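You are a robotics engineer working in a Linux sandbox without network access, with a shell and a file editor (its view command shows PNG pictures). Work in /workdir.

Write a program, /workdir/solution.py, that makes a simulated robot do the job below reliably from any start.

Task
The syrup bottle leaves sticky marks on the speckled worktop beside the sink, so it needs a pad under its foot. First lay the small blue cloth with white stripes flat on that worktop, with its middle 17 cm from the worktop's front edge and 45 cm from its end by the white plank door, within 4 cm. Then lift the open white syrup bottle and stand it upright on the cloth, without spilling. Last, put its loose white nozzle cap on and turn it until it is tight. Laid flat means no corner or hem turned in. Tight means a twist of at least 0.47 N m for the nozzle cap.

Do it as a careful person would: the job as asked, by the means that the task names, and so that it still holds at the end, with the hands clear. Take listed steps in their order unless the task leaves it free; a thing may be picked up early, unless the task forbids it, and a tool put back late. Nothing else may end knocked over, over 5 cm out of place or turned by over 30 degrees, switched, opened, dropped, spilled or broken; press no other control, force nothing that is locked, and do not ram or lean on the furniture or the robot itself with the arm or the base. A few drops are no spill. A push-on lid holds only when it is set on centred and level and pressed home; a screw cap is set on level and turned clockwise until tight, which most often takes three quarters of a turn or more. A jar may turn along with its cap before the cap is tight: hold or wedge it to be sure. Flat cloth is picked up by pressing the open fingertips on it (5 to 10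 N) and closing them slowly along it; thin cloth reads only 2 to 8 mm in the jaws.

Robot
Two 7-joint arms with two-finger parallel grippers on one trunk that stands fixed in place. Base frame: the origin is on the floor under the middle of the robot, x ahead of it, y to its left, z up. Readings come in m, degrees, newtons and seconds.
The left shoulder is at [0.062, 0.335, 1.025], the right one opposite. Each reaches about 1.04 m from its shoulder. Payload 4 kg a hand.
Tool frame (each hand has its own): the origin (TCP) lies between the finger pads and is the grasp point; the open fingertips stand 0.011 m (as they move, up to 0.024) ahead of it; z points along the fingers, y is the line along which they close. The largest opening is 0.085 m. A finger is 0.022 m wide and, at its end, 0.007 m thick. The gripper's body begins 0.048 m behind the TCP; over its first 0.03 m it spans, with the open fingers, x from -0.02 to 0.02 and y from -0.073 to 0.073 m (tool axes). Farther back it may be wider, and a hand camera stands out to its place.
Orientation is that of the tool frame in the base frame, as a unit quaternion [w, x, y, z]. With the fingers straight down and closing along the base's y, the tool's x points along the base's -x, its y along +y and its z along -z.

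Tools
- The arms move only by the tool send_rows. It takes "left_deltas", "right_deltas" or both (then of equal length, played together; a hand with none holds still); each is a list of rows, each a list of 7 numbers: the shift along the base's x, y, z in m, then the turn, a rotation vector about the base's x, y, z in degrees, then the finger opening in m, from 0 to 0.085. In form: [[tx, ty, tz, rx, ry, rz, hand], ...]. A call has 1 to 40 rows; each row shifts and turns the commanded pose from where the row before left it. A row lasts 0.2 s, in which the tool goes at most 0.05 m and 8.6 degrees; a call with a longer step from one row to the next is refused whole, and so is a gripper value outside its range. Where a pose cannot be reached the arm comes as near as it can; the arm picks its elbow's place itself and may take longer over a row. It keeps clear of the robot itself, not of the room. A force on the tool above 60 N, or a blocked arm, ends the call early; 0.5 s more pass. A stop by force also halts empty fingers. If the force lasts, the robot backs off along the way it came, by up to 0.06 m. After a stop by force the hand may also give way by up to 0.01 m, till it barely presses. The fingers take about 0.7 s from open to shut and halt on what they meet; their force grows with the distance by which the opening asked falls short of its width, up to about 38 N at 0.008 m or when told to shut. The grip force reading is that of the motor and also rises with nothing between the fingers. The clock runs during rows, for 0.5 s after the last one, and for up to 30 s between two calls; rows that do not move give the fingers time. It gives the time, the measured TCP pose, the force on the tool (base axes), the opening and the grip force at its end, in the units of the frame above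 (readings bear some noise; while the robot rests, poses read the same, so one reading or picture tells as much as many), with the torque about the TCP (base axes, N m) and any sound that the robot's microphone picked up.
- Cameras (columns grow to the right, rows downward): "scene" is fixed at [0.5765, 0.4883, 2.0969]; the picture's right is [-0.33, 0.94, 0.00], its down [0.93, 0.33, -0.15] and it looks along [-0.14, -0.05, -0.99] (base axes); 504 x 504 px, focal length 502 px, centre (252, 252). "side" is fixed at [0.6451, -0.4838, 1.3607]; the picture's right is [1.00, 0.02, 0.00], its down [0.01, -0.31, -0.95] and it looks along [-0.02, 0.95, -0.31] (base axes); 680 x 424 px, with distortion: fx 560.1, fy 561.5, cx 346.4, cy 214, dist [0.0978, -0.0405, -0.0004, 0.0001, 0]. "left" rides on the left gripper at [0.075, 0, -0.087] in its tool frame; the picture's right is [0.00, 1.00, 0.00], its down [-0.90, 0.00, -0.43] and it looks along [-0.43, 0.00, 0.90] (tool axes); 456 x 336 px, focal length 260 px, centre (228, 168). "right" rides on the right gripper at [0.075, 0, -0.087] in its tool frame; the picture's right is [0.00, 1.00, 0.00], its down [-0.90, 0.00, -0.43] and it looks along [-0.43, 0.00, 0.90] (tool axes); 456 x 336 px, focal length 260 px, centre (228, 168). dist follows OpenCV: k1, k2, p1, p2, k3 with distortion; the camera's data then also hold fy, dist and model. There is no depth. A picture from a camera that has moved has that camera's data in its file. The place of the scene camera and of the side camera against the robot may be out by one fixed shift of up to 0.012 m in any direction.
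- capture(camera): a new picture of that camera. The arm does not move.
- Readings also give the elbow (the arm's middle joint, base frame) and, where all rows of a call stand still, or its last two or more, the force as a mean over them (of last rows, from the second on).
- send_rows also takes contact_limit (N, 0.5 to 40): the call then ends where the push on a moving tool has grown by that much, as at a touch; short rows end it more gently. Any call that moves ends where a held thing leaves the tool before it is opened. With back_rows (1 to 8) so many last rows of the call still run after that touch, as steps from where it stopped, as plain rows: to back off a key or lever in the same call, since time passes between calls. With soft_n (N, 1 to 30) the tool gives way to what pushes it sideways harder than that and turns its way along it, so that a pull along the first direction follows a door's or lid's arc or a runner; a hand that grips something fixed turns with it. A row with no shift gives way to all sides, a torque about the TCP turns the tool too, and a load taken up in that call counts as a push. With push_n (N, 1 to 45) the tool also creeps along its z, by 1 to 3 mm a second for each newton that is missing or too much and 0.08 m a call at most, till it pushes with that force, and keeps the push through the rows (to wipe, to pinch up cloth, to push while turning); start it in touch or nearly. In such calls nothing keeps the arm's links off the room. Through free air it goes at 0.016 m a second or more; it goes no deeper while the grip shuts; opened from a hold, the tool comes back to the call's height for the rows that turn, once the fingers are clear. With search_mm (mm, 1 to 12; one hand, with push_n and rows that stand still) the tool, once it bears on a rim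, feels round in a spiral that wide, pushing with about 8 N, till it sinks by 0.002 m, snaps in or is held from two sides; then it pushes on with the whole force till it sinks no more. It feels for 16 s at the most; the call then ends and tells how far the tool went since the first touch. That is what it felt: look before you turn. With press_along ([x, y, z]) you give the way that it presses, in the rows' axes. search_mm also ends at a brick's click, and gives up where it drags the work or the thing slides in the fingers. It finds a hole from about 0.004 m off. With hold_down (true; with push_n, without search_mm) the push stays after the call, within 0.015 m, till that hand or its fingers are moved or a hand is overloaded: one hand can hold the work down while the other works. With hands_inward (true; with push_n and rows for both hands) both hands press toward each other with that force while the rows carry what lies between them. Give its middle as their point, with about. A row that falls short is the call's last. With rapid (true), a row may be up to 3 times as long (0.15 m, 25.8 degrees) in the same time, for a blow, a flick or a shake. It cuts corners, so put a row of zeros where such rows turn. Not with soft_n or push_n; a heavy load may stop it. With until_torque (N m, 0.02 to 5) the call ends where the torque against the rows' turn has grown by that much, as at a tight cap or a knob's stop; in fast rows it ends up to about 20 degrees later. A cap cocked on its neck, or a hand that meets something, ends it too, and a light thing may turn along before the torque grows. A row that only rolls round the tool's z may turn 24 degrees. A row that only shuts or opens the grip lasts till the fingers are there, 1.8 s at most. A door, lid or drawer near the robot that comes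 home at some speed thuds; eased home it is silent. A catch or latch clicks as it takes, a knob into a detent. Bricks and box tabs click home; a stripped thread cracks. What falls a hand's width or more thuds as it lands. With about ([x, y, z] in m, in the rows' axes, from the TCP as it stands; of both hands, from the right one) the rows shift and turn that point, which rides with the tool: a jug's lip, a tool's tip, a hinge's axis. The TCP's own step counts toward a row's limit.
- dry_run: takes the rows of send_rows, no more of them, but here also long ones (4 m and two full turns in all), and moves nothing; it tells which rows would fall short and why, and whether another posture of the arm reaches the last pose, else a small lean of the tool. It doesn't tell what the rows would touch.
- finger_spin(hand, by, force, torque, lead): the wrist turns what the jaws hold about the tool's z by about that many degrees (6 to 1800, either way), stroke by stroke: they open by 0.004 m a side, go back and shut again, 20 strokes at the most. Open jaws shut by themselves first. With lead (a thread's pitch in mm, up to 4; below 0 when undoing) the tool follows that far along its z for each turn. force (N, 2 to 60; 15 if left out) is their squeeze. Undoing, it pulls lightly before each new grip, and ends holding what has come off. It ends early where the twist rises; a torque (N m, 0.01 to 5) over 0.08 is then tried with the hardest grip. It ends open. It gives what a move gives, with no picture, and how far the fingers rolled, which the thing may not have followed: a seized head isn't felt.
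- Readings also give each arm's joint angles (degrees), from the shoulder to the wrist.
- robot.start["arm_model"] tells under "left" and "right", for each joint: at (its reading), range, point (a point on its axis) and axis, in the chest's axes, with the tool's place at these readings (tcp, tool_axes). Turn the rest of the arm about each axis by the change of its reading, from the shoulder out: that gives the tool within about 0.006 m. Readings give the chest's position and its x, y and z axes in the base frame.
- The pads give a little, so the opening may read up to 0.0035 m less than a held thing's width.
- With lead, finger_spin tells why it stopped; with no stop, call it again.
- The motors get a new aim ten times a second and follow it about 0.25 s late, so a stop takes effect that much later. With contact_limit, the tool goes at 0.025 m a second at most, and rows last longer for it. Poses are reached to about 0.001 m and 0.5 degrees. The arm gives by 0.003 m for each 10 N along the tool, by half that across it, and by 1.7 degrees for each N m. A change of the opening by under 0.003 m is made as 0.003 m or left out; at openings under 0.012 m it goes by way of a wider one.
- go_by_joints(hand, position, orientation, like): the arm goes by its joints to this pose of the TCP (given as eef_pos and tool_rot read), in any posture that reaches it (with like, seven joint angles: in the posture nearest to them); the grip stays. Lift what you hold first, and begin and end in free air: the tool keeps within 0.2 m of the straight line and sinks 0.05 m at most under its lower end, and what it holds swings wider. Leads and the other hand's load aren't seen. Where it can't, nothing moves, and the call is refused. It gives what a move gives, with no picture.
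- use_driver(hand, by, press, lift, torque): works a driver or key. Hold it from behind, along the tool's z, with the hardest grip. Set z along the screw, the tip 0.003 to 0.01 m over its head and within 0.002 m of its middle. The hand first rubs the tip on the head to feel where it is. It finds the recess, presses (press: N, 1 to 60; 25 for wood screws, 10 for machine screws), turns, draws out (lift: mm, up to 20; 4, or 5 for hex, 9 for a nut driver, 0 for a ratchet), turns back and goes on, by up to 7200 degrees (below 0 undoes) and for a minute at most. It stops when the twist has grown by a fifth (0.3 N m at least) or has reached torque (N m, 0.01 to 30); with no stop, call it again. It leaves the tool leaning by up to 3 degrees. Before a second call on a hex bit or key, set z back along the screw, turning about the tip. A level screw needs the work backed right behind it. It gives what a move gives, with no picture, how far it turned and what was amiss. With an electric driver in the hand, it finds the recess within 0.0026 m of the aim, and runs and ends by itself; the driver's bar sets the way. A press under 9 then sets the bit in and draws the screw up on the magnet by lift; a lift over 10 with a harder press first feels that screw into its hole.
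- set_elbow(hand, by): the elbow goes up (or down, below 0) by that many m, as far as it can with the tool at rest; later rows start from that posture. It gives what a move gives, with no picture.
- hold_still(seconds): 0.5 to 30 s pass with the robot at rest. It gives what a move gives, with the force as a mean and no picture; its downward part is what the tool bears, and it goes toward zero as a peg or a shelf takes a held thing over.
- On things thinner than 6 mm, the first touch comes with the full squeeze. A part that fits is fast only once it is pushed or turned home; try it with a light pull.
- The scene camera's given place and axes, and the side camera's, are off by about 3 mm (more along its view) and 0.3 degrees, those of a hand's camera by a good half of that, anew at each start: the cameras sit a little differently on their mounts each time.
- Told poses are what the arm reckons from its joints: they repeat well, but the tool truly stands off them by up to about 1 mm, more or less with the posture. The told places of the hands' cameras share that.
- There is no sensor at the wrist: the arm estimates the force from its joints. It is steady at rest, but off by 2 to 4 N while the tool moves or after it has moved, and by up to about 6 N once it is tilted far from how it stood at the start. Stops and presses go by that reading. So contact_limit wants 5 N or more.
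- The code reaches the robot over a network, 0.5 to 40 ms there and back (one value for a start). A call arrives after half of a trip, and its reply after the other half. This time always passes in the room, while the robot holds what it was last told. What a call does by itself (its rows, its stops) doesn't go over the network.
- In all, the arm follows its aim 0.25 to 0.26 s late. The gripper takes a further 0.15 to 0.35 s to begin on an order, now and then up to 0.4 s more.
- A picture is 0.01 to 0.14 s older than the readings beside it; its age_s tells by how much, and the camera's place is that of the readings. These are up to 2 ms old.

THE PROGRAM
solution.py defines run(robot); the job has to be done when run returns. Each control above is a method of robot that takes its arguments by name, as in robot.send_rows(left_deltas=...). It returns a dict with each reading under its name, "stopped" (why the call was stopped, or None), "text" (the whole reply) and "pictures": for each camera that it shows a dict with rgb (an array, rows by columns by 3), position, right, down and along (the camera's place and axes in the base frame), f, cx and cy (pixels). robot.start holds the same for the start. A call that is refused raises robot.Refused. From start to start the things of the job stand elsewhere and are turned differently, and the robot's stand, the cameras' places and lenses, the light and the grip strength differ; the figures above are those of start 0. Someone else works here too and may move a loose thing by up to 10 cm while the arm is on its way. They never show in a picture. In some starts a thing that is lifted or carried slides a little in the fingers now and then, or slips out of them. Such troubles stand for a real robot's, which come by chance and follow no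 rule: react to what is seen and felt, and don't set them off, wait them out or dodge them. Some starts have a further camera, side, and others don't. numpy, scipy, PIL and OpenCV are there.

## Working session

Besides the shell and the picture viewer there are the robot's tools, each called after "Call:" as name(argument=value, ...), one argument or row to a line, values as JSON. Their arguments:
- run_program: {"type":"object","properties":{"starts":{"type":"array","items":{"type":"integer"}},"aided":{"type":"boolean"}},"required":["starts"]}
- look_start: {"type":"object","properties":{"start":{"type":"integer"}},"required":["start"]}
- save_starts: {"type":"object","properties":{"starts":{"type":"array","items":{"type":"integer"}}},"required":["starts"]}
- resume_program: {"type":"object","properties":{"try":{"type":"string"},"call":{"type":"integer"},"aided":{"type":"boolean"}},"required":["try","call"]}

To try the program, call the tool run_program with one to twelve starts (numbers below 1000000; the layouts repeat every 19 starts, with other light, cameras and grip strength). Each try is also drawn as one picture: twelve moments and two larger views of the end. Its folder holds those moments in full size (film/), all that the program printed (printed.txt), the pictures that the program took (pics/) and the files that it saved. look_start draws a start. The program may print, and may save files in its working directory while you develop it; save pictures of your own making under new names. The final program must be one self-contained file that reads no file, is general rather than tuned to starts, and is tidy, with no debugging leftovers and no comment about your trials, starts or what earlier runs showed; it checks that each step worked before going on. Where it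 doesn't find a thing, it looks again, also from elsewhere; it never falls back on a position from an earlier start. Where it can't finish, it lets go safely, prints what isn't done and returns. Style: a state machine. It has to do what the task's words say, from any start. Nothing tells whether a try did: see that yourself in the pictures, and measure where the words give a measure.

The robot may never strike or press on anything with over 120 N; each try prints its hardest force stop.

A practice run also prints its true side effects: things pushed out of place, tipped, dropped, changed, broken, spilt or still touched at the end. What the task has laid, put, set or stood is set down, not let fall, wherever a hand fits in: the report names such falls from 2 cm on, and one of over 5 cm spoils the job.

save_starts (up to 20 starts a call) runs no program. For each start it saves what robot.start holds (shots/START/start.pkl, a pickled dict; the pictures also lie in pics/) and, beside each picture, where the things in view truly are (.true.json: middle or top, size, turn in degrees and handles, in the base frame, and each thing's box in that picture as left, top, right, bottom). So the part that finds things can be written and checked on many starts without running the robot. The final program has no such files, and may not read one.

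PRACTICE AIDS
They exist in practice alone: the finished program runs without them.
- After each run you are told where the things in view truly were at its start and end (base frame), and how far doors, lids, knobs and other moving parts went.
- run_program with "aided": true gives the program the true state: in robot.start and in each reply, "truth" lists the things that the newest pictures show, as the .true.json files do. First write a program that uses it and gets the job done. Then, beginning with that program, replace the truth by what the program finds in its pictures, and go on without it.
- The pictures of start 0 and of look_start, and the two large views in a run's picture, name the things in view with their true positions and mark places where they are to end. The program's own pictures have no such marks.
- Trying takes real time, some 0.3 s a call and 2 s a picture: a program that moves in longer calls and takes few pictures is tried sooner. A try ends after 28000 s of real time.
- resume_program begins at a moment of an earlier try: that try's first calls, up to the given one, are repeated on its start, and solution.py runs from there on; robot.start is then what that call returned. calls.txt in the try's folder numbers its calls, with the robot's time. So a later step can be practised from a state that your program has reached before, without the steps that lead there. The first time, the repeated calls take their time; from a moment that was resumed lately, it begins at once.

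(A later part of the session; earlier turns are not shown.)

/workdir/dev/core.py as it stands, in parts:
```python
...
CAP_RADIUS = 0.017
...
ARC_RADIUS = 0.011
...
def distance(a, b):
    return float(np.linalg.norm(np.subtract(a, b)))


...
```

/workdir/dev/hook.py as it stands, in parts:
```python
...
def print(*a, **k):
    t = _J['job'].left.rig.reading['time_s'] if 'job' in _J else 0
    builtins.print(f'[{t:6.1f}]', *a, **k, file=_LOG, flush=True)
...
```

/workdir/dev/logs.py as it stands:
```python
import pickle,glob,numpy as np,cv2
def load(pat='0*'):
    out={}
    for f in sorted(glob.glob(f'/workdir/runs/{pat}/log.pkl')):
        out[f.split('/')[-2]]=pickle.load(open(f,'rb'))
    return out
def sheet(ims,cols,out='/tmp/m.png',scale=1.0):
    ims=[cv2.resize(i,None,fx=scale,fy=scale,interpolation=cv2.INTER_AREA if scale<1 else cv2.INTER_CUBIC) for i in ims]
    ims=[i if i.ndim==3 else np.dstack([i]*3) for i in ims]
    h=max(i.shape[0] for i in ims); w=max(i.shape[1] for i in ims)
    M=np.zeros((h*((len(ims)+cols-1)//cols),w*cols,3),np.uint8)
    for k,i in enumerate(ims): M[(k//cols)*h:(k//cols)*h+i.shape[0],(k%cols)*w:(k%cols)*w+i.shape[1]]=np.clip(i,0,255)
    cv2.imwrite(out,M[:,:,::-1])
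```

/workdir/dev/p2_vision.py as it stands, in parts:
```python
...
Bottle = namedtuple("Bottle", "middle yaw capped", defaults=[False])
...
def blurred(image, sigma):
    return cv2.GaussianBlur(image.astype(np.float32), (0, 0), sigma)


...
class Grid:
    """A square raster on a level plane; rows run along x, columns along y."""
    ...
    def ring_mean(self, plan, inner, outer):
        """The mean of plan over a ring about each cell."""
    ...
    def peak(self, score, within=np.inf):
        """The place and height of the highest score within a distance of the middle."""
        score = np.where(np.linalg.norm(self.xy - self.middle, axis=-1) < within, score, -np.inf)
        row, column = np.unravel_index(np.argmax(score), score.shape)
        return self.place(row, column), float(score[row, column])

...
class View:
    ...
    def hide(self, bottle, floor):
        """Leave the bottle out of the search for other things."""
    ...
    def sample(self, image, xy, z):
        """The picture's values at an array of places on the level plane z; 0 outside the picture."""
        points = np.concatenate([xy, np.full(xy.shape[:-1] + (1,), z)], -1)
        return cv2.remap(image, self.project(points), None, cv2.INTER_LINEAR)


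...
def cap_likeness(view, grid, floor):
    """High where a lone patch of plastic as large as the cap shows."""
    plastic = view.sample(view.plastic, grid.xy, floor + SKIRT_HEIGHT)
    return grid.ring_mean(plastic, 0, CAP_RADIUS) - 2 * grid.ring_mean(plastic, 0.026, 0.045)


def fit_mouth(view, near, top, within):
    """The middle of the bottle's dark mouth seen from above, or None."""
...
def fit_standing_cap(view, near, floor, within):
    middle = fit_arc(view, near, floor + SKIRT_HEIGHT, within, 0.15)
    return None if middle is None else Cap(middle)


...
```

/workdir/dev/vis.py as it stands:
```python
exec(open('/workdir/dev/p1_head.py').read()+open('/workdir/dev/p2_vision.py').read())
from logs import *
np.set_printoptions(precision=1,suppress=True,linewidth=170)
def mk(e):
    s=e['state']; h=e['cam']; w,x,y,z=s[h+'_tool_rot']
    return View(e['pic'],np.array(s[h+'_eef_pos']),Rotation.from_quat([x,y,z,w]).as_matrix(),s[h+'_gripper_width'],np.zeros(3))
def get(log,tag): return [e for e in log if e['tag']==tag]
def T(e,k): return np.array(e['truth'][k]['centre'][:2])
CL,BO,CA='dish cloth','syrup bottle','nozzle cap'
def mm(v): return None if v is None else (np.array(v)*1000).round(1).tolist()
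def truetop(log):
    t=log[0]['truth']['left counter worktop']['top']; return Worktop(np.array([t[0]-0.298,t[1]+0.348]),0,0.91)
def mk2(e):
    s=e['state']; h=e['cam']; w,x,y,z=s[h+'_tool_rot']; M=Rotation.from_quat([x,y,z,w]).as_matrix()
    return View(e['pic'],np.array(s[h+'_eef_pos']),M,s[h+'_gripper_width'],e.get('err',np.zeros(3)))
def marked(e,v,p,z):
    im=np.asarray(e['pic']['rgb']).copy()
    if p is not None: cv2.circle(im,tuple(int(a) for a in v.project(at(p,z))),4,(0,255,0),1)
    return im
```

```bash
cd /workdir/dev && cat > t11.py <<'EOF'
from vis import *
L=load('017_start119')
l=list(L.values())[0]
ims=[]
for i in (2,5,6,7):
    e=l[i]; v=mk2(e); c=T(e,CA)
    print(i,e['state']['left_eef_pos'],fit_standing_cap(v,c,0.917,0.11))
    ims+=[marked(e,v,c,0.93),v.plastic*255]
sheet(ims,4,scale=0.9)
EOF
python3 t11.py; head -30 ../runs/017_start114/calls.txt; head -40 ../runs/017_start114/printed.txt
```

```text
2 [0.3601, 0.2996, 1.2596] None
5 [0.4756, 0.2262, 1.1259] None
6 [0.5221, 0.6479, 1.1257] None
7 [0.6136, 0.558, 1.1254] None
1 2.5 s send_rows
2 3.6 s send_rows
3 5.1 s send_rows
4 5.8 s send_rows
5 6.6 s send_rows
6 7.3 s send_rows
7 8.0 s send_rows
8 8.7 s send_rows
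9 9.4 s send_rows
10 10.2 s send_rows
11 10.9 s send_rows
12 11.6 s send_rows
13 12.3 s send_rows
14 13.1 s send_rows
15 13.8 s send_rows
16 14.5 s send_rows
17 15.2 s send_rows
18 16.0 s send_rows
19 16.7 s send_rows
20 17.4 s send_rows
21 18.1 s send_rows
22 18.9 s send_rows
23 19.6 s send_rows
24 20.3 s send_rows
25 21.0 s send_rows
26 21.9 s send_rows
27 22.6 s send_rows
28 23.3 s send_rows
29 24.1 s send_rows
30 24.8 s send_rows
Traceback (most recent call last):
  File "solution.py", line 1450, in run
    try: job.run(); print('goal', job.scene.goal, 'err', job.left.mount_error)
                                  ^^^^^^^^^^^^^^
  File "solution.py", line 693, in goal
    return self.worktop.place(PAD_FROM_FRONT, PAD_FROM_END)
           ^^^^^^^^^^^^^^^^^^
AttributeError: 'NoneType' object has no attribute 'place'
```

View /tmp/m.png

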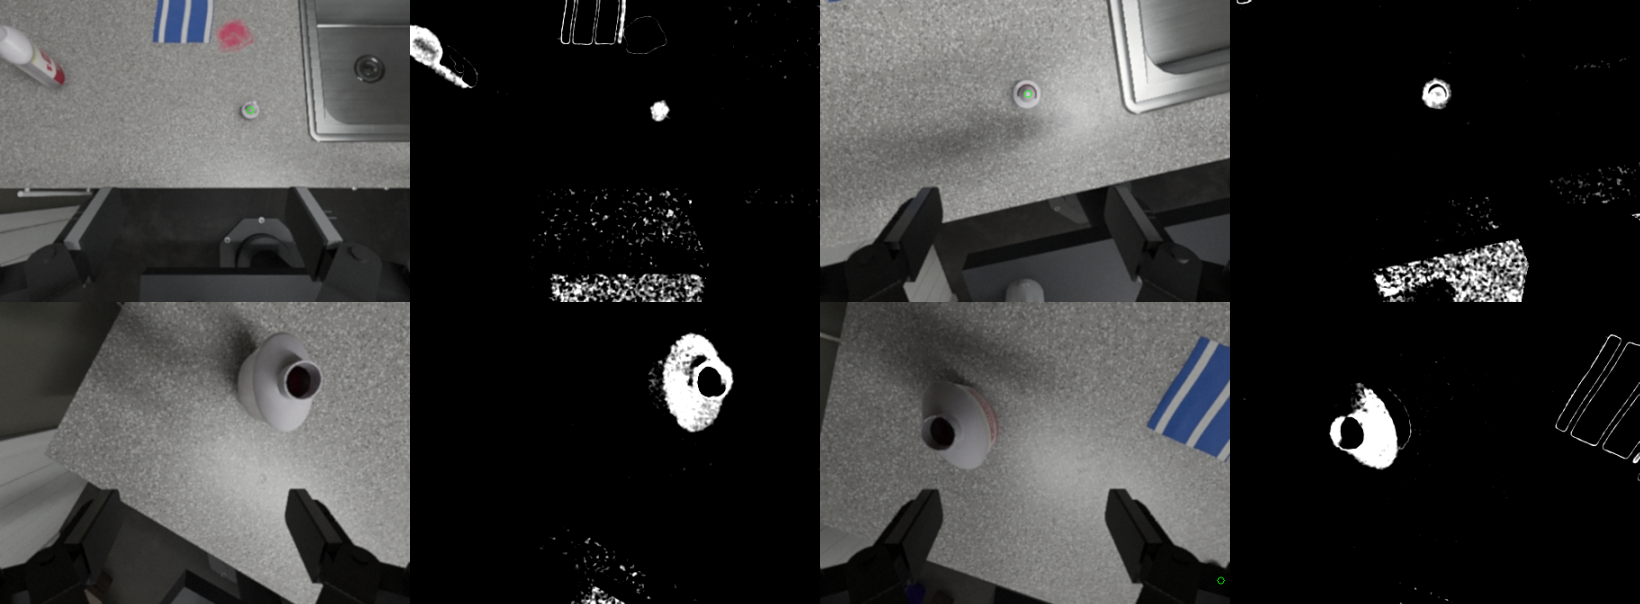

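Call:
save_starts(
  starts=[114,119,121,122,123,124,125,126,127,128,129,130,131,132,133,134,135,136,137,138],
)

```text
shots/114: start.pkl, pics/000_scene.true.json, pics/000_right.true.json, pics/000_left.true.json, pics/000_side.true.json
shots/119: start.pkl, pics/000_scene.true.json, pics/000_right.true.json, pics/000_left.true.json, pics/000_side.true.json
shots/121: start.pkl, pics/000_scene.true.json, pics/000_right.true.json, pics/000_left.true.json, pics/000_side.true.json
shots/122: start.pkl, pics/000_scene.true.json, pics/000_right.true.json, pics/000_left.true.json, pics/000_side.true.json
shots/123: start.pkl, pics/000_scene.true.json, pics/000_right.true.json, pics/000_left.true.json, pics/000_side.true.json
shots/124: start.pkl, pics/000_scene.true.json, pics/000_right.true.json, pics/000_left.true.json, pics/000_side.true.json
shots/125: start.pkl, pics/000_scene.true.json, pics/000_right.true.json, pics/000_left.true.json, pics/000_side.true.json
shots/126: start.pkl, pics/000_scene.true.json, pics/000_right.true.json, pics/000_left.true.json, pics/000_side.true.json
shots/127: start.pkl, pics/000_scene.true.json, pics/000_right.true.json, pics/000_left.true.json, pics/000_side.true.json
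shots/128: start.pkl, pics/000_scene.true.json, pics/000_right.true.json, pics/000_left.true.json, pics/000_side.true.json
shots/129: start.pkl, pics/000_scene.true.json, pics/000_right.true.json, pics/000_left.true.json, pics/000_side.true.json
shots/130: start.pkl, pics/000_scene.true.json, pics/000_right.true.json, pics/000_left.true.json, pics/000_side.true.json
shots/131: start.pkl, pics/000_scene.true.json, pics/000_right.true.json, pics/000_left.true.json, pics/000_side.true.json
shots/132: start.pkl, pics/000_scene.true.json, pics/000_right.true.json, pics/000_left.true.json, pics/000_side.true.json
shots/133: start.pkl, pics/000_scene.true.json, pics/000_right.true.json, pics/000_left.true.json, pics/000_side.true.json
shots/134: start.pkl, pics/000_scene.true.json, pics/000_right.true.json, pics/000_left.true.json, pics/000_side.true.json
shots/135: start.pkl, pics/000_scene.true.json, pics/000_right.true.json, pics/000_left.true.json, pics/000_side.true.json
shots/136: start.pkl, pics/000_scene.true.json, pics/000_right.true.json, pics/000_left.true.json, pics/000_side.true.json
shots/137: start.pkl, pics/000_scene.true.json, pics/000_right.true.json, pics/000_left.true.json, pics/000_side.true.json
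shots/138: start.pkl, pics/000_scene.true.json, pics/000_right.true.json, pics/000_left.true.json, pics/000_side.true.json
```

```bash
cd /workdir/dev && cat > t12.py <<'EOF'
import pickle,glob,numpy as np
for f in sorted(glob.glob('/workdir/shots/*/start.pkl'),key=lambda f:int(f.split('/')[-2])):
    s=pickle.load(open(f,'rb'))
    print(f.split('/')[-2],s['left_eef_pos'],np.round(s['left_tool_rot'],2),s['left_joint angles'],'|',s['right_eef_pos'],s['right_joint angles'])
print(s['arm_model']['left']['range'])
EOF
python3 t12.py; cat > t13.py <<'EOF'
from vis import *
L=load('017*')
ims=[]
def arcscore(view,near,top,within=0.02):
    grid = Grid(near, within + 0.03, 0.0005)
    inner, outer = ARC_RADIUS - 0.0008, ARC_RADIUS + 0.0008
    light = np.log(np.maximum(view.sample(view.light + 1 - view.clear, grid.xy, top), 0) + 0.1)
    dark_red = view.sample(view.red, grid.xy, top) - light
    beside = np.maximum(grid.ring_mean(dark_red, outer + 0.001, outer + 0.003),grid.ring_mean(dark_red, inner - 0.003, inner - 0.001))
    arc=grid.ring_mean(dark_red, inner, outer) - beside
    plastic = view.sample(view.plastic, grid.xy, top)
    white = np.minimum(grid.ring_mean(plastic, 0, 0.008), grid.ring_mean(plastic, 0.0135, CAP_RADIUS - 0.0005))
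    m,s=grid.peak(white*arc,within); r,c=np.unravel_index(np.argmin(np.linalg.norm(grid.xy-m,axis=-1)),arc.shape)
    return mm(m-near),round(s,2),round(float(white[r,c]),2),round(float(arc[r,c]),2)
for k,l in L.items():
    n=0
    for i,e in enumerate(l):
        if CA not in e['truth']: continue
        v=mk2(e); c=T(e,CA)
        if e['truth'][CA]['centre'][2]<0.945 and distance(v.origin[:2],c)<0.03 and v.origin[2]<1.24 and v.origin[2]>1.09:
            print(k,i,round(v.origin[2]-0.91,3),arcscore(v,c,0.93))
            if n<1 or k.endswith('113'):
                g=Grid(c,0.03,0.0003); ims.append(v.sample(np.asarray(e['pic']['rgb']),g.xy,0.93)*1.3)
            n+=1
sheet(ims,6)
EOF
python3 t13.py
```

```text
0 [0.3786, 0.4996, 1.1676] [ 0. -0.  1.  0.] [17.0, 8.0, 54.5, 78.5, -6.6, 96.7, -143.6] | [0.4586, 0.0336, 1.1672] [42.2, 35.6, 0.0, 34.0, 0.0, 110.4, 137.8]
1 [0.3828, 0.4965, 1.1672] [0. 0. 1. 0.] [3.1, 7.1, 36.4, 77.8, -4.3, 96.4, -147.4] | [0.4576, 0.036, 1.1675] [42.0, 35.9, -1.7, 33.3, 1.1, 110.8, 137.1]
2 [0.3159, 0.4422, 1.1668] [ 0.  0.  1. -0.] [-106.0, -11.1, -64.4, 87.3, -10.1, 97.5, -139.3] | [0.4594, 0.0106, 1.1671] [40.1, 32.5, -0.6, 39.7, 0.3, 107.8, 139.6]
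3 [0.3601, 0.5075, 1.1671] [0. 0. 1. 0.] [6.3, 4.9, 42.0, 80.2, -3.3, 96.1, -144.8] | [0.4592, 0.0026, 1.1671] [38.3, 31.5, -3.0, 41.4, 1.5, 107.1, 139.6]
4 [0.2587, 0.3804, 1.2468] [ 0.  0.  1. -0.] [-67.5, -14.7, -32.3, 78.6, -8.6, 113.6, -147.2] | [0.4592, 0.0252, 1.167] [41.3, 34.4, -0.5, 36.2, 0.3, 109.4, 138.4]
5 [0.3815, 0.4977, 1.1668] [-0. -0.  1.  0.] [19.7, 8.9, 58.0, 78.4, -7.5, 96.9, -142.9] | [0.4596, 0.0025, 1.1676] [38.3, 31.4, -3.1, 41.5, 1.7, 107.0, 139.7]
6 [0.2991, 0.454, 1.2262] [0. 0. 1. 0.] [-24.5, -4.4, 2.8, 77.5, 0.3, 106.9, -152.7] | [0.4574, 0.0469, 1.167] [43.8, 37.3, 1.6, 30.8, -1.1, 111.8, 136.9]
7 [0.402, 0.4388, 1.167] [0. 0. 1. 0.] [2.6, 6.1, 23.9, 78.2, -2.5, 96.2, -159.1] | [0.3759, 0.0158, 1.224] [50.2, 25.4, 6.4, 40.5, -3.0, 114.2, 134.4]
8 [0.4059, 0.4898, 1.1675] [0. 0. 1. 0.] [-3.1, 9.4, 27.6, 74.6, -4.3, 96.9, -150.2] | [0.3686, 0.0736, 1.1667] [53.0, 29.2, 1.4, 45.2, -0.7, 105.6, 127.9]
9 [0.319, 0.3315, 1.2043] [0. 0. 1. 0.] [-74.0, -12.0, -54.2, 82.2, -9.9, 104.5, -161.9] | [0.3755, 0.0075, 1.2409] [46.6, 25.7, -0.4, 36.5, 0.2, 117.5, 133.2]
10 [0.3208, 0.4391, 1.1674] [0. 0. 1. 0.] [-37.2, -3.9, -12.8, 87.9, -0.9, 95.8, -155.6] | [0.3743, 0.0366, 1.222] [53.4, 28.1, 10.7, 36.5, -5.6, 115.7, 133.7]
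11 [0.3672, 0.4005, 1.167] [ 0. -0.  1. -0.] [-8.2, 0.2, 5.1, 84.2, -0.2, 95.6, -166.8] | [0.4595, 0.0208, 1.1667] [41.2, 33.9, 0.1, 37.2, 0.0, 109.0, 138.8]
12 [0.336, 0.4271, 1.2146] [0. 0. 1. 0.] [-15.6, -1.7, 3.9, 77.2, 0.1, 104.4, -160.5] | [0.4585, 0.0292, 1.1673] [41.9, 34.9, 0.1, 35.2, -0.1, 109.8, 138.2]
13 [0.4264, 0.444, 1.1667] [-0.  0.  1.  0.] [1.2, 9.8, 23.7, 74.1, -3.8, 96.9, -158.2] | [0.372, 0.0569, 1.1673] [51.1, 27.1, 0.4, 48.6, -0.2, 104.2, 129.2]
14 [0.3427, 0.4215, 1.1977] [0. 0. 1. 0.] [-17.1, -1.5, 1.1, 80.2, 0.0, 101.3, -161.8] | [0.3707, 0.0616, 1.1673] [52.7, 27.6, 2.7, 47.8, -1.4, 104.6, 129.5]
15 [0.3721, 0.3957, 1.1669] [0. 0. 1. 0.] [-4.8, 0.6, 7.5, 83.7, -0.1, 95.6, -167.7] | [0.4591, 0.032, 1.167] [42.2, 35.4, 0.3, 34.4, -0.2, 110.2, 138.0]
16 [0.3034, 0.3453, 1.2171] [0. 0. 1. 0.] [-85.9, -17.2, -52.3, 81.1, -14.3, 109.1, -149.8] | [0.3711, 0.0626, 1.1672] [51.7, 27.8, 0.6, 47.4, -0.3, 104.7, 128.7]
17 [0.3397, 0.4245, 1.198] [0. 0. 1. 0.] [-20.5, -1.7, -1.6, 80.3, 0.0, 101.4, -161.1] | [0.4603, 0.0002, 1.1671] [38.3, 31.3, -2.3, 41.6, 1.2, 107.1, 139.8]
18 [0.3061, 0.3423, 1.2166] [-0.  0.  1. -0.] [-84.3, -16.3, -53.1, 80.8, -13.7, 108.7, -152.1] | [0.4595, 0.013, 1.1669] [40.4, 32.8, -0.4, 39.1, 0.3, 108.1, 139.4]
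19 [0.3686, 0.399, 1.1668] [0. 0. 1. 0.] [-7.4, 0.3, 5.5, 84.0, 0.0, 95.6, -167.1] | [0.3762, 0.0202, 1.2342] [49.5, 27.1, 4.4, 35.6, -2.3, 117.3, 133.3]
114 [0.3052, 0.3441, 1.2232] [0. 0. 1. 0.] [77.9, -20.0, 50.2, 82.0, 16.3, 110.3, 156.3] | [0.3692, 0.0725, 1.1672] [52.7, 29.1, 0.8, 45.4, -0.4, 105.5, 127.9]
119 [0.2591, 0.3799, 1.2376] [0. 0. 1. 0.] [-79.9, -17.6, -37.5, 80.5, -11.5, 113.2, -140.9] | [0.3761, 0.0096, 1.2346] [49.8, 25.6, 6.9, 38.0, -3.3, 116.5, 135.0]
121 [0.3452, 0.4201, 1.2111] [0. 0. 1. 0.] [-7.1, -1.2, 10.3, 77.3, 0.2, 103.8, -162.5] | [0.4589, 0.0277, 1.1674] [41.6, 34.7, -0.4, 35.6, 0.2, 109.6, 138.2]
122 [0.2979, 0.3499, 1.2384] [-0.  0.  1. -0.] [-81.5, -14.5, -50.4, 76.8, -12.1, 112.2, -152.7] | [0.4596, 0.0218, 1.167] [41.2, 34.0, -0.1, 36.9, 0.1, 109.1, 138.7]
123 [0.2545, 0.3826, 1.2457] [-0.  0.  1.  0.] [-41.7, -12.6, -17.0, 79.5, -3.8, 112.6, -156.2] | [0.4588, 0.0315, 1.1676] [41.9, 35.2, -0.2, 34.6, 0.0, 110.1, 137.9]
124 [0.3855, 0.4946, 1.1668] [0. 0. 1. 0.] [-4.0, 7.0, 27.4, 77.4, -3.2, 96.3, -149.1] | [0.4599, 0.0007, 1.1679] [39.2, 31.2, -0.8, 41.6, 0.5, 107.0, 140.2]
125 [0.3075, 0.4481, 1.1906] [0. 0. 1. 0.] [-56.2, -4.7, -26.6, 83.9, -2.1, 100.3, -150.7] | [0.4568, 0.0456, 1.1674] [43.4, 37.2, 0.5, 31.0, -0.3, 111.8, 137.0]
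126 [0.2943, 0.4565, 1.1667] [-0. -0.  1.  0.] [-39.7, -6.1, -9.4, 89.9, -1.0, 96.1, -149.8] | [0.4597, 0.002, 1.1674] [39.3, 31.3, -0.7, 41.5, 0.5, 107.0, 140.1]
127 [0.386, 0.4848, 1.1671] [ 0. -0.  1.  0.] [19.8, 8.1, 54.8, 78.5, -6.7, 96.7, -146.1] | [0.4562, 0.058, 1.1668] [44.6, 39.1, 1.3, 27.5, -1.0, 113.3, 136.0]
128 [0.2991, 0.4538, 1.199] [0. 0. 1. 0.] [-60.7, -5.2, -28.4, 82.6, -2.5, 101.9, -148.1] | [0.4581, 0.0332, 1.1675] [42.2, 35.4, -0.2, 34.3, 0.1, 110.2, 137.8]
129 [0.3606, 0.4926, 1.1669] [0. 0. 1. 0.] [-7.9, 3.6, 22.8, 80.9, -1.4, 95.8, -149.5] | [0.3711, 0.0623, 1.1673] [51.8, 27.8, 0.6, 47.4, -0.3, 104.7, 128.8]
130 [0.3006, 0.4524, 1.167] [0. 0. 1. 0.] [-45.6, -5.7, -15.8, 89.4, -1.5, 96.1, -150.2] | [0.3692, 0.073, 1.167] [52.7, 29.1, 0.9, 45.3, -0.4, 105.6, 127.9]
131 [0.3071, 0.3422, 1.2292] [ 0. -0.  1.  0.] [-62.1, -9.6, -44.4, 78.1, -7.1, 108.6, -164.2] | [0.4582, 0.0433, 1.1671] [43.2, 37.0, 0.5, 31.5, -0.3, 111.5, 137.1]
132 [0.3033, 0.4513, 1.2009] [0. 0. 1. 0.] [-39.4, -4.7, -11.0, 82.4, -0.9, 102.1, -151.8] | [0.3712, 0.0629, 1.1672] [51.8, 27.9, 0.7, 47.4, -0.3, 104.7, 128.5]
133 [0.3514, 0.4139, 1.167] [-0.  0.  1. -0.] [-16.5, -1.2, -0.1, 85.6, -0.1, 95.8, -163.6] | [0.3763, 0.0054, 1.2201] [33.3, 26.2, -29.9, 43.0, 13.8, 113.2, 124.9]
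134 [0.367, 0.4004, 1.1669] [0. 0. 1. 0.] [-10.6, 0.2, 2.6, 84.2, 0.0, 95.6, -166.7] | [0.4578, 0.0443, 1.1671] [43.2, 37.1, 0.5, 31.2, -0.3, 111.7, 137.0]
135 [0.3497, 0.4159, 1.2118] [-0.  0.  1.  0.] [-4.5, -0.7, 12.0, 76.7, 0.2, 104.0, -163.4] | [0.3715, 0.0592, 1.1668] [51.1, 27.5, -0.3, 48.0, 0.2, 104.5, 128.6]
136 [0.3545, 0.4115, 1.213] [ 0.  0.  1. -0.] [-5.3, -0.2, 10.5, 76.1, 0.0, 104.1, -164.2] | [0.4554, 0.0627, 1.1668] [46.7, 40.0, 8.3, 25.7, -5.9, 114.5, 137.2]
137 [0.3487, 0.4751, 1.167] [ 0. -0.  1.  0.] [-17.2, 1.2, 10.0, 83.2, -0.2, 95.7, -152.8] | [0.3736, 0.0444, 1.1932] [50.1, 27.0, 0.6, 43.8, -0.3, 109.1, 130.3]
138 [0.3697, 0.4973, 1.1673] [ 0. -0.  1.  0.] [-4.4, 5.1, 27.5, 79.4, -2.4, 96.0, -148.5] | [0.4599, 0.0058, 1.1676] [38.0, 32.0, -4.5, 40.6, 2.4, 107.4, 138.9]
[[-175.0, 175.0], [-126.0, 126.0], [-175.0, 175.0], [2.0, 145.0], [-175.0, 175.0], [-117.0, 117.0], [-175.0, 175.0]]
017_start104 4 0.31 ([0.0, 0.0], 0.26, 0.96, 0.27)
017_start104 16 0.31 ([0.5, -0.5], 0.25, 0.93, 0.26)
017_start104 17 0.19 ([1.0, 0.0], 0.8, 0.92, 0.86)
017_start108 4 0.309 ([-0.5, 0.0], 0.67, 0.77, 0.86)
017_start108 16 0.31 ([-1.0, 0.0], 0.64, 0.72, 0.89)
017_start108 17 0.19 ([-0.5, 0.0], 1.16, 0.87, 1.33)
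017_start112 4 0.309 ([1.5, -0.5], 0.36, 0.86, 0.42)
017_start112 16 0.311 ([1.5, -1.5], 0.37, 0.87, 0.43)
017_start112 17 0.19 ([1.5, -1.0], 0.98, 0.91, 1.08)
017_start113 4 0.308 ([-0.5, 0.0], 0.59, 0.96, 0.61)
017_start113 10 0.31 ([-0.5, 0.0], 0.57, 0.96, 0.59)
017_start113 22 0.31 ([-1.5, 2.0], 0.53, 0.93, 0.57)
017_start113 23 0.189 ([-1.0, 1.5], 1.06, 0.92, 1.16)
017_start113 27 0.309 ([-1.0, 1.5], 0.53, 0.92, 0.58)
017_start113 31 0.308 ([-1.0, 2.0], 0.51, 0.89, 0.57)
017_start113 32 0.19 ([-1.0, 1.5], 0.98, 0.86, 1.13)
017_start115 4 0.31 ([-0.5, 0.5], 0.25, 0.75, 0.34)
017_start115 16 0.31 ([0.0, 0.5], 0.26, 0.73, 0.35)
017_start115 17 0.191 ([0.5, 0.5], 0.81, 0.85, 0.96)
017_start116 4 0.308 ([-1.0, -1.0], 0.29, 0.92, 0.31)
017_start116 14 0.31 ([-1.0, -0.5], 0.27, 0.91, 0.3)
017_start116 23 0.309 ([-0.5, 0.5], 0.26, 0.86, 0.3)
017_start116 24 0.19 ([0.0, 0.5], 0.84, 0.95, 0.88)
017_start117 4 0.309 ([1.5, 2.0], 0.4, 0.91, 0.44)
017_start117 16 0.309 ([-0.5, 1.0], 0.37, 0.83, 0.45)
017_start117 17 0.19 ([0.0, 1.0], 0.94, 0.92, 1.02)
017_start118 4 0.308 ([0.5, -1.5], 0.82, 0.94, 0.87)
017_start118 14 0.31 ([0.5, -2.0], 0.83, 0.94, 0.88)
017_start118 23 0.31 ([1.5, 0.0], 0.81, 0.92, 0.88)
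017_start118 24 0.19 ([1.5, 0.5], 1.25, 0.94, 1.33)
017_start119 5 0.317 ([-0.5, 2.0], 0.1, 0.74, 0.14)
017_start119 11 0.317 ([0.0, 1.5], 0.1, 0.72, 0.14)
017_start119 18 0.316 ([-0.5, 2.0], 0.09, 0.67, 0.13)
```

View /tmp/m.png

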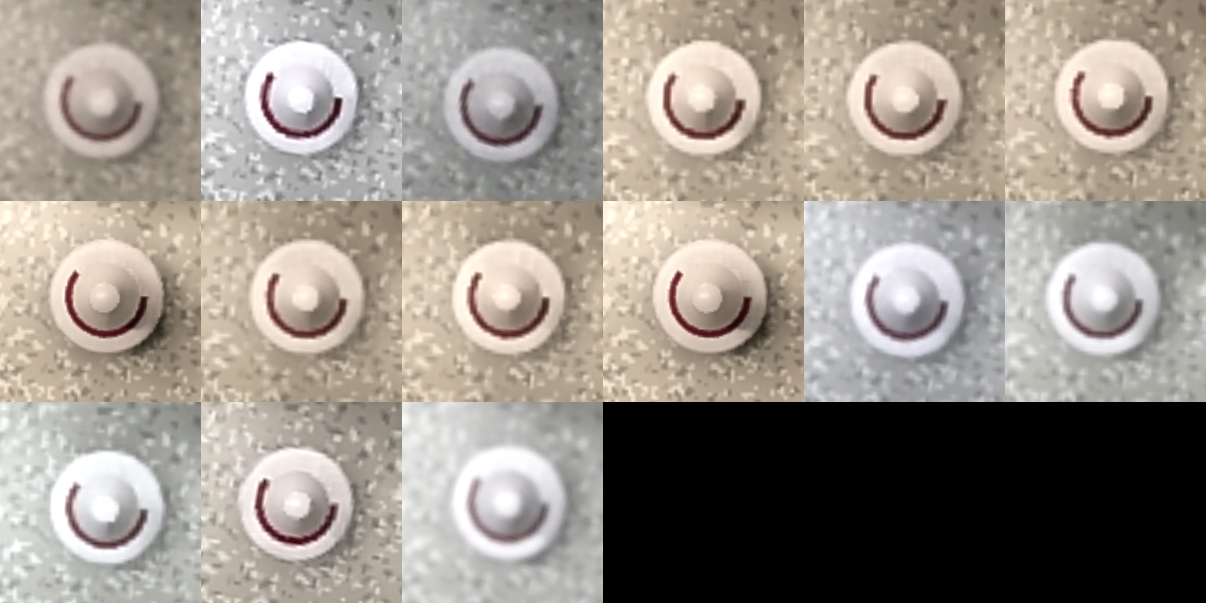

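```bash
cd /workdir/dev && cat > t14.py <<'EOF'
from vis import *
L=load('01[5-7]*')
for k,l in L.items():
    if len(l)<3: continue
    J=np.array([e['state']['left_joint angles'] for e in l])
    print(k,[np.round(J[i]).astype(int).tolist() for i in (0,2)],'min',J.min(0).round().astype(int).tolist(),'max',J.max(0).round().astype(int).tolist())
EOF
python3 t14.py; cat > t15.py <<'EOF'
from vis import *
import pickle
rows=[]
def q(rgb):
    g=np.asarray(rgb,np.float32)[...,1]
    # steepest edges relative to those after further blurring: a measure of sharpness
    a=np.hypot(*np.gradient(blurred(g,0.5))); b=np.hypot(*np.gradient(blurred(g,2.0)))
    m=b>np.percentile(b,99)
    r=cv2.dilate(a,np.ones((3,3)))[m]/cv2.dilate(b,np.ones((3,3)))[m]
    c=np.asarray(rgb,np.float32); d=c[...,0]-c[...,1]; noise=np.median(np.abs(d-blurred(d,2)))
    return round(float(np.median(r)),2),round(float(noise),2),np.round(np.percentile(c.reshape(-1,3),75,axis=0)).tolist()
for f in glob.glob('/workdir/shots/*/start.pkl'):
    s=pickle.load(open(f,'rb')); rows.append((*q(s['pictures']['left']['rgb']),f.split('/')[-2]))
for r in sorted(rows): print(r)
EOF
python3 t15.py
```

```text
015_start100 [[-18, 11, 1, 61, 26, 97, -64], [-11, -24, -10, 94, -5, 75, 1]] min [-24, -24, -10, 44, -10, 51, -64] max [9, 36, 23, 105, 26, 97, 20]
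015_start102 [[9, 12, 39, 62, 17, 94, -58], [27, -24, 6, 95, 15, 77, -20]] min [8, -27, 6, 44, -40, 51, -58] max [64, 41, 65, 108, 28, 94, 29]
015_start104 [[-28, 12, -12, 61, 30, 98, -67], [-26, -26, -15, 94, -12, 76, 9]] min [-28, -26, -27, 43, -15, 50, -67] max [-8, 37, 8, 106, 30, 98, 24]
015_start106 [[-25, 12, -8, 60, 29, 98, -66], [-20, -25, -13, 94, -9, 76, 6]] min [-32, -25, -21, 46, -14, 51, -66] max [1, 35, 12, 105, 29, 98, 23]
015_start109 [[22, 15, 61, 63, 9, 93, -52], [50, -26, 14, 95, 26, 81, -33]] min [11, -34, 14, 49, -34, 50, -52] max [138, 37, 162, 114, 35, 95, 40]
015_start110 [[-4, 11, 22, 62, 21, 95, -61], [10, -24, -2, 94, 6, 75, -11]] min [-16, -24, -2, 43, -21, 50, -61] max [36, 37, 44, 108, 21, 95, 19]
016_start104 [[-28, 12, -12, 61, 29, 98, -67], [-25, -26, -14, 94, -12, 76, 9]] min [-50, -26, -58, 41, -14, 52, -93] max [2, 47, -1, 105, 29, 98, 83]
016_start107 [[-43, 14, -35, 60, 36, 101, -71], [-44, -28, -20, 94, -23, 80, 21]] min [-62, -28, -48, 42, -23, 47, -100] max [-10, 51, -14, 113, 36, 101, 82]
016_start108 [[-41, 13, -32, 60, 35, 100, -71], [-41, -28, -19, 94, -21, 79, 19]] min [-54, -28, -45, 42, -21, 51, -101] max [-11, 50, -12, 113, 35, 100, 83]
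017_start104 [[-28, 12, -12, 61, 30, 98, -67], [-26, -26, -15, 94, -12, 76, 9]] min [-46, -26, -32, 40, -14, 53, -93] max [2, 47, -1, 105, 30, 98, 84]
017_start108 [[-41, 14, -32, 60, 35, 100, -70], [-40, -28, -19, 94, -21, 79, 19]] min [-59, -28, -48, 42, -21, 51, -100] max [-11, 50, -12, 113, 35, 100, 84]
017_start112 [[-8, 11, 15, 62, 23, 96, -62], [3, -24, -4, 94, 3, 75, -8]] min [-35, -24, -30, 43, -11, 52, -94] max [13, 46, 24, 111, 23, 96, 95]
017_start113 [[-18, 11, 2, 61, 26, 96, -65], [-10, -24, -9, 94, -4, 75, 0]] min [-49, -24, -17, 39, -21, 45, -87] max [5, 47, 15, 107, 26, 96, 89]
017_start115 [[-11, 11, 11, 61, 24, 96, -63], [0, -24, -6, 94, 1, 75, -6]] min [-24, -24, -15, 58, -13, 48, -96] max [6, 39, 19, 120, 24, 96, 100]
017_start116 [[-6, 11, 18, 62, 23, 96, -62], [6, -24, -3, 95, 4, 74, -9]] min [-36, -24, -19, 35, -18, 51, -89] max [10, 48, 30, 114, 23, 96, 96]
017_start117 [[-46, 15, -40, 60, 38, 102, -72], [-48, -29, -21, 94, -26, 81, 24]] min [-60, -29, -60, 37, -26, 54, -99] max [-14, 51, -16, 106, 38, 102, 71]
017_start118 [[-14, 11, 8, 61, 25, 96, -64], [-5, -24, -7, 94, -2, 75, -2]] min [-32, -24, -21, 42, -12, 51, -91] max [13, 46, 19, 113, 25, 96, 96]
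017_start119 [[-47, 15, -43, 60, 39, 102, -73], [-50, -30, -21, 94, -27, 81, 26]] min [-84, -30, -61, 48, -33, 63, -73] max [-13, 36, -6, 94, 39, 102, 63]
(1.97, 0.86, [141.0, 146.0, 148.0], '127')
(2.13, 0.53, [140.0, 137.0, 128.0], '0')
(2.14, 0.5, [123.0, 122.0, 120.0], '119')
(2.19, 0.48, [115.0, 116.0, 115.0], '2')
(2.25, 0.86, [128.0, 122.0, 112.0], '126')
(2.26, 0.59, [115.0, 120.0, 122.0], '16')
(2.26, 0.88, [145.0, 135.0, 128.0], '135')
(2.3, 0.49, [117.0, 118.0, 117.0], '134')
(2.31, 0.37, [119.0, 115.0, 111.0], '121')
(2.35, 0.41, [136.0, 129.0, 120.0], '124')
(2.35, 0.93, [138.0, 130.0, 121.0], '133')
(2.36, 0.82, [144.0, 138.0, 129.0], '4')
(2.41, 0.62, [128.0, 127.0, 121.0], '13')
(2.42, 0.53, [138.0, 135.0, 129.0], '132')
(2.46, 0.5, [160.0, 161.0, 160.0], '11')
(2.52, 0.99, [141.0, 133.0, 129.0], '130')
(2.54, 0.42, [144.0, 147.0, 141.0], '9')
(2.56, 0.42, [142.0, 140.0, 138.0], '122')
(2.57, 0.63, [128.0, 128.0, 122.0], '125')
(2.6, 0.42, [118.0, 122.0, 116.0], '14')
(2.61, 0.71, [139.0, 146.0, 147.0], '136')
(2.62, 0.38, [133.0, 132.0, 128.0], '131')
(2.62, 0.82, [132.0, 133.0, 128.0], '17')
(2.63, 0.6, [135.0, 128.0, 122.0], '10')
(2.63, 0.6, [136.0, 136.0, 138.0], '1')
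(2.64, 0.39, [127.0, 123.0, 116.0], '129')
(2.65, 0.57, [137.0, 137.0, 133.0], '7')
(2.66, 0.67, [144.0, 145.0, 141.0], '18')
(2.73, 0.43, [137.0, 126.0, 115.0], '8')
(2.78, 1.05, [122.0, 118.0, 117.0], '123')
(2.8, 0.37, [150.0, 148.0, 143.0], '6')
(2.81, 0.48, [137.0, 135.0, 125.0], '137')
(2.86, 0.47, [127.0, 127.0, 126.0], '3')
(3.06, 0.44, [126.0, 122.0, 114.0], '12')
(3.17, 0.47, [122.0, 114.0, 108.0], '5')
(3.21, 0.4, [118.0, 117.0, 113.0], '138')
(3.28, 0.64, [133.0, 131.0, 132.0], '19')
(3.3, 0.5, [150.0, 149.0, 137.0], '15')
(3.3, 0.59, [148.0, 146.0, 139.0], '128')
(3.39, 0.58, [136.0, 137.0, 139.0], '114')
```

```bash
cd /workdir/dev && cat > bench.py <<'EOF'
from vis import *
import copy,sys,time
rng=np.random.default_rng(0)
def degrade(e,sig,noise=0,gain=1.0):
    e=dict(e); p=dict(e['pic']); im=np.asarray(p['rgb'],np.float32)
    if sig: im=cv2.GaussianBlur(im,(0,0),sig)
    im=im*gain+rng.normal(0,noise,im.shape)
    p['rgb']=np.clip(np.round(im),0,255).astype(np.uint8); e['pic']=p; return e
def arcscore(view,near,top,within=0.02):
    grid = Grid(near, within + 0.03, 0.0005)
    inner, outer = ARC_RADIUS - 0.0008, ARC_RADIUS + 0.0008
    light = np.log(np.maximum(view.sample(view.light + 1 - view.clear, grid.xy, top), 0) + 0.1)
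    dark_red = view.sample(view.red, grid.xy, top) - light
    beside = np.maximum(grid.ring_mean(dark_red, outer + 0.001, outer + 0.003),grid.ring_mean(dark_red, inner - 0.003, inner - 0.001))
    arc=grid.ring_mean(dark_red, inner, outer) - beside
    plastic = view.sample(view.plastic, grid.xy, top)
    white = np.minimum(grid.ring_mean(plastic, 0, 0.008), grid.ring_mean(plastic, 0.0135, CAP_RADIUS - 0.0005))
    m,s=grid.peak(white*arc,within)
    return m,round(s,2)
def blobscore(view,near,within):
    grid=Grid(near,within+0.05,0.001)
    m,s=grid.peak(cap_likeness(view,grid,0.91),within); return m,round(s,2)
def bot(e):
    t=e['truth'][BO]; return Bottle(np.array(t['centre'][:2]),t['yaw'])
if __name__=='__main__':
    L=load('017*')
    for k,l in L.items():
        if not l: continue
        done=set()
        for i,e in enumerate(l):
            v=mk2(e); c=T(e,CA); b=T(e,BO); h=v.origin[2]-0.91; cz=e['truth'][CA]['centre'][2]
            kind=None
            if cz<0.945 and distance(v.origin[:2],c)<0.03 and 0.28<h<0.34: kind='cap'
            elif distance(v.origin[:2],b)<0.03 and cz>1.05 and e['state']['left_gripper_width']>0.08: kind='capped'
            elif distance(v.origin[:2],b)<0.03 and cz<0.95: kind='open'
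            elif e['tag']=='choose_step' or (k.endswith('119') and i>5): kind='none%d'%i
            if kind is None or kind in done: continue
            done.add(kind); out=[]
            for sig,n in ((0,0),(0.8,1),(1.2,1.5)):
                v=mk2(degrade(e,sig,n))
                if kind=='cap':
                    v.hide(bot(e),0.91); a=arcscore(v,c,0.93,0.11); bl=blobscore(v,c,0.11); out.append((a[1],mm(a[0]-c),bl[1],mm(bl[0]-c)))
                elif kind in('capped','open'):
                    a=arcscore(v,b,0.91+0.153,0.11); m=fit_mouth(v,b,0.91+0.147,0.11); out.append((a[1],mm(a[0]-b) if kind=='capped' else '',None if m is None else mm(m-b)))
                elif distance(v.origin[:2],c)>0.14:
                    v.hide(bot(e),0.91); out.append((arcscore(v,v.origin[:2],0.93,0.11)[1],blobscore(v,v.origin[:2],0.11)[1]))
            if out: print(k[-3:],kind,out)
EOF
python3 bench.py | sort -k2,2 -s
```

```text
104 cap [(0.26, [0.0, 0.0], 0.81, [0.0, 0.0]), (0.15, [-0.5, 0.5], 0.8, [0.0, 0.0]), (0.09, [-1.0, 0.5], 0.78, [0.0, 0.0])]
108 cap [(0.67, [-0.5, 0.0], 0.68, [0.0, 1.0]), (0.38, [-1.0, 0.0], 0.67, [-1.0, 0.0]), (0.23, [-1.0, 0.0], 0.66, [-1.0, 1.0])]
112 cap [(0.36, [1.5, -0.5], 0.72, [2.0, 0.0]), (0.19, [1.0, -0.5], 0.71, [2.0, 0.0]), (0.12, [0.5, -0.5], 0.74, [2.0, 0.0])]
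113 cap [(0.59, [-0.5, 0.0], 0.81, [0.0, 0.0]), (0.31, [-1.0, 0.0], 0.79, [-1.0, 0.0]), (0.18, [-1.0, 0.0], 0.76, [0.0, 0.0])]
115 cap [(0.25, [-0.5, 0.5], 0.73, [0.0, 2.0]), (0.14, [-1.0, 1.0], 0.72, [0.0, 2.0]), (0.08, [-1.5, 1.0], 0.73, [0.0, 1.0])]
116 cap [(0.29, [-1.0, -1.0], 0.84, [-1.0, -1.0]), (0.16, [-1.5, -0.5], 0.84, [-1.0, -1.0]), (0.08, [-2.0, -0.5], 0.82, [-1.0, -1.0])]
117 cap [(0.4, [1.5, 2.0], 0.78, [1.0, 2.0]), (0.22, [1.5, 2.0], 0.77, [2.0, 2.0]), (0.14, [1.0, 2.0], 0.78, [1.0, 2.0])]
118 cap [(0.82, [0.5, -1.5], 0.78, [1.0, -1.0]), (0.43, [0.5, -1.5], 0.76, [1.0, -1.0]), (0.26, [0.0, -1.5], 0.73, [0.0, -2.0])]
119 cap [(0.1, [-0.5, 2.0], 0.77, [1.0, 3.0]), (0.05, [-1.0, 2.0], 0.77, [1.0, 3.0]), (0.03, [-1.5, 2.0], 0.75, [0.0, 3.0])]
104 capped [(0.52, [0.5, 0.5], [9.0, 14.0]), (0.39, [0.0, 0.5], [9.0, 13.8]), (0.28, [0.0, 0.5], None)]
108 capped [(1.02, [-0.5, 0.0], [7.2, 13.2]), (0.74, [-1.0, 0.0], [7.0, 13.0]), (0.54, [-1.0, 0.0], None)]
112 capped [(0.72, [1.0, 0.0], [8.4, 9.8]), (0.5, [0.5, -0.5], [8.4, 9.8]), (0.38, [0.5, 0.0], None)]
113 capped [(0.89, [-1.5, 2.0], None), (0.65, [-1.5, 2.0], None), (0.46, [-1.5, 2.0], None)]
115 capped [(0.72, [0.0, 1.0], None), (0.52, [0.0, 1.0], None), (0.38, [0.0, 1.0], None)]
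116 capped [(0.73, [-0.5, 1.0], None), (0.54, [-0.5, 1.0], None), (0.42, [-0.5, 1.0], None)]
117 capped [(0.76, [-0.5, 1.5], None), (0.55, [-0.5, 1.5], None), (0.4, [-0.5, 1.5], None)]
118 capped [(1.09, [2.0, 0.5], [9.6, 12.8]), (0.82, [2.0, 0.5], [9.6, 12.4]), (0.59, [1.5, 0.5], [9.6, 12.0])]
119 none10 [(0.0, 0.06), (0.0, 0.09), (0.0, 0.07)]
113 none11 [(0.02, 0.36), (0.01, 0.33), (0.01, 0.27)]
119 none12 [(0.0, 0.1), (0.0, 0.13), (0.0, 0.15)]
119 none13 [(0.0, 0.0), (0.0, 0.0), (0.0, 0.01)]
113 none14 [(0.0, 0.07), (0.0, 0.07), (0.0, 0.1)]
119 none14 [(0.0, 0.0), (0.0, 0.01), (0.0, 0.03)]
116 none15 [(0.01, 0.16), (0.01, 0.17), (0.01, 0.16)]
118 none15 [(0.01, 0.04), (0.0, 0.05), (0.01, 0.08)]
119 none15 [(0.0, 0.04), (0.0, 0.06), (0.0, 0.08)]
119 none16 [(0.0, 0.02), (0.0, 0.05), (0.0, 0.05)]
119 none19 [(0.0, 0.0), (0.0, 0.0), (0.0, 0.01)]
119 none20 [(0.0, 0.0), (0.0, 0.01), (0.0, 0.02)]
104 none5 [(0.01, 0.15), (0.01, 0.18), (0.01, 0.19)]
108 none5 [(0.01, 0.05), (0.0, 0.07), (0.01, 0.1)]
112 none5 [(0.01, 0.12), (0.01, 0.17), (0.01, 0.2)]
113 none5 [(0.01, 0.29), (0.01, 0.26), (0.0, 0.23)]
115 none5 [(0.01, 0.16), (0.01, 0.18), (0.01, 0.21)]
116 none5 [(0.01, 0.15), (0.01, 0.16), (0.01, 0.19)]
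117 none5 [(0.01, 0.11), (0.01, 0.15), (0.01, 0.16)]
118 none5 [(0.01, 0.25), (0.01, 0.24), (0.01, 0.21)]
119 none6 [(0.0, 0.0), (0.0, 0.0), (0.0, 0.01)]
119 none7 [(0.0, 0.0), (0.0, 0.01), (0.0, 0.02)]
104 none8 [(0.01, 0.14), (0.01, 0.15), (0.01, 0.18)]
108 none8 [(0.0, 0.06), (0.0, 0.07), (0.0, 0.09)]
112 none8 [(0.01, 0.13), (0.01, 0.13), (0.0, 0.15)]
115 none8 [(0.01, 0.15), (0.0, 0.16), (0.0, 0.19)]
116 none8 [(0.01, 0.17), (0.01, 0.19), (0.01, 0.16)]
117 none8 [(0.01, 0.11), (0.01, 0.14), (0.01, 0.12)]
118 none8 [(0.0, 0.04), (0.0, 0.04), (0.0, 0.05)]
119 none8 [(0.0, 0.06), (0.0, 0.07), (0.0, 0.15)]
119 none9 [(0.0, 0.02), (0.0, 0.09), (0.0, 0.09)]
104 open [(0.05, '', [-1.0, 0.2]), (0.05, '', [-1.0, 0.2]), (0.04, '', [-1.0, 0.2])]
108 open [(0.05, '', [-0.6, 0.0]), (0.05, '', [-0.8, -0.2]), (0.05, '', [-0.8, -0.2])]
112 open [(0.06, '', [-0.2, -0.2]), (0.06, '', [-0.2, -0.2]), (0.05, '', [-0.2, -0.2])]
113 open [(0.07, '', [-1.0, -0.2]), (0.07, '', [-1.2, -0.2]), (0.06, '', [-1.2, -0.2])]
115 open [(0.09, '', [-1.2, 0.4]), (0.09, '', [-1.2, 0.4]), (0.09, '', [-1.2, 0.2])]
116 open [(0.05, '', [-0.6, -1.0]), (0.05, '', [-0.8, -1.0]), (0.04, '', [-0.8, -1.2])]
117 open [(0.09, '', [0.8, 1.6]), (0.08, '', [0.8, 1.4]), (0.08, '', [0.8, 1.4])]
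118 open [(0.06, '', [1.0, -1.6]), (0.05, '', [1.0, -1.6]), (0.05, '', [1.0, -1.6])]
119 open [(0.05, '', [-1.2, 0.8]), (0.05, '', [-1.2, 0.8]), (0.04, '', [-1.2, 0.6])]
```

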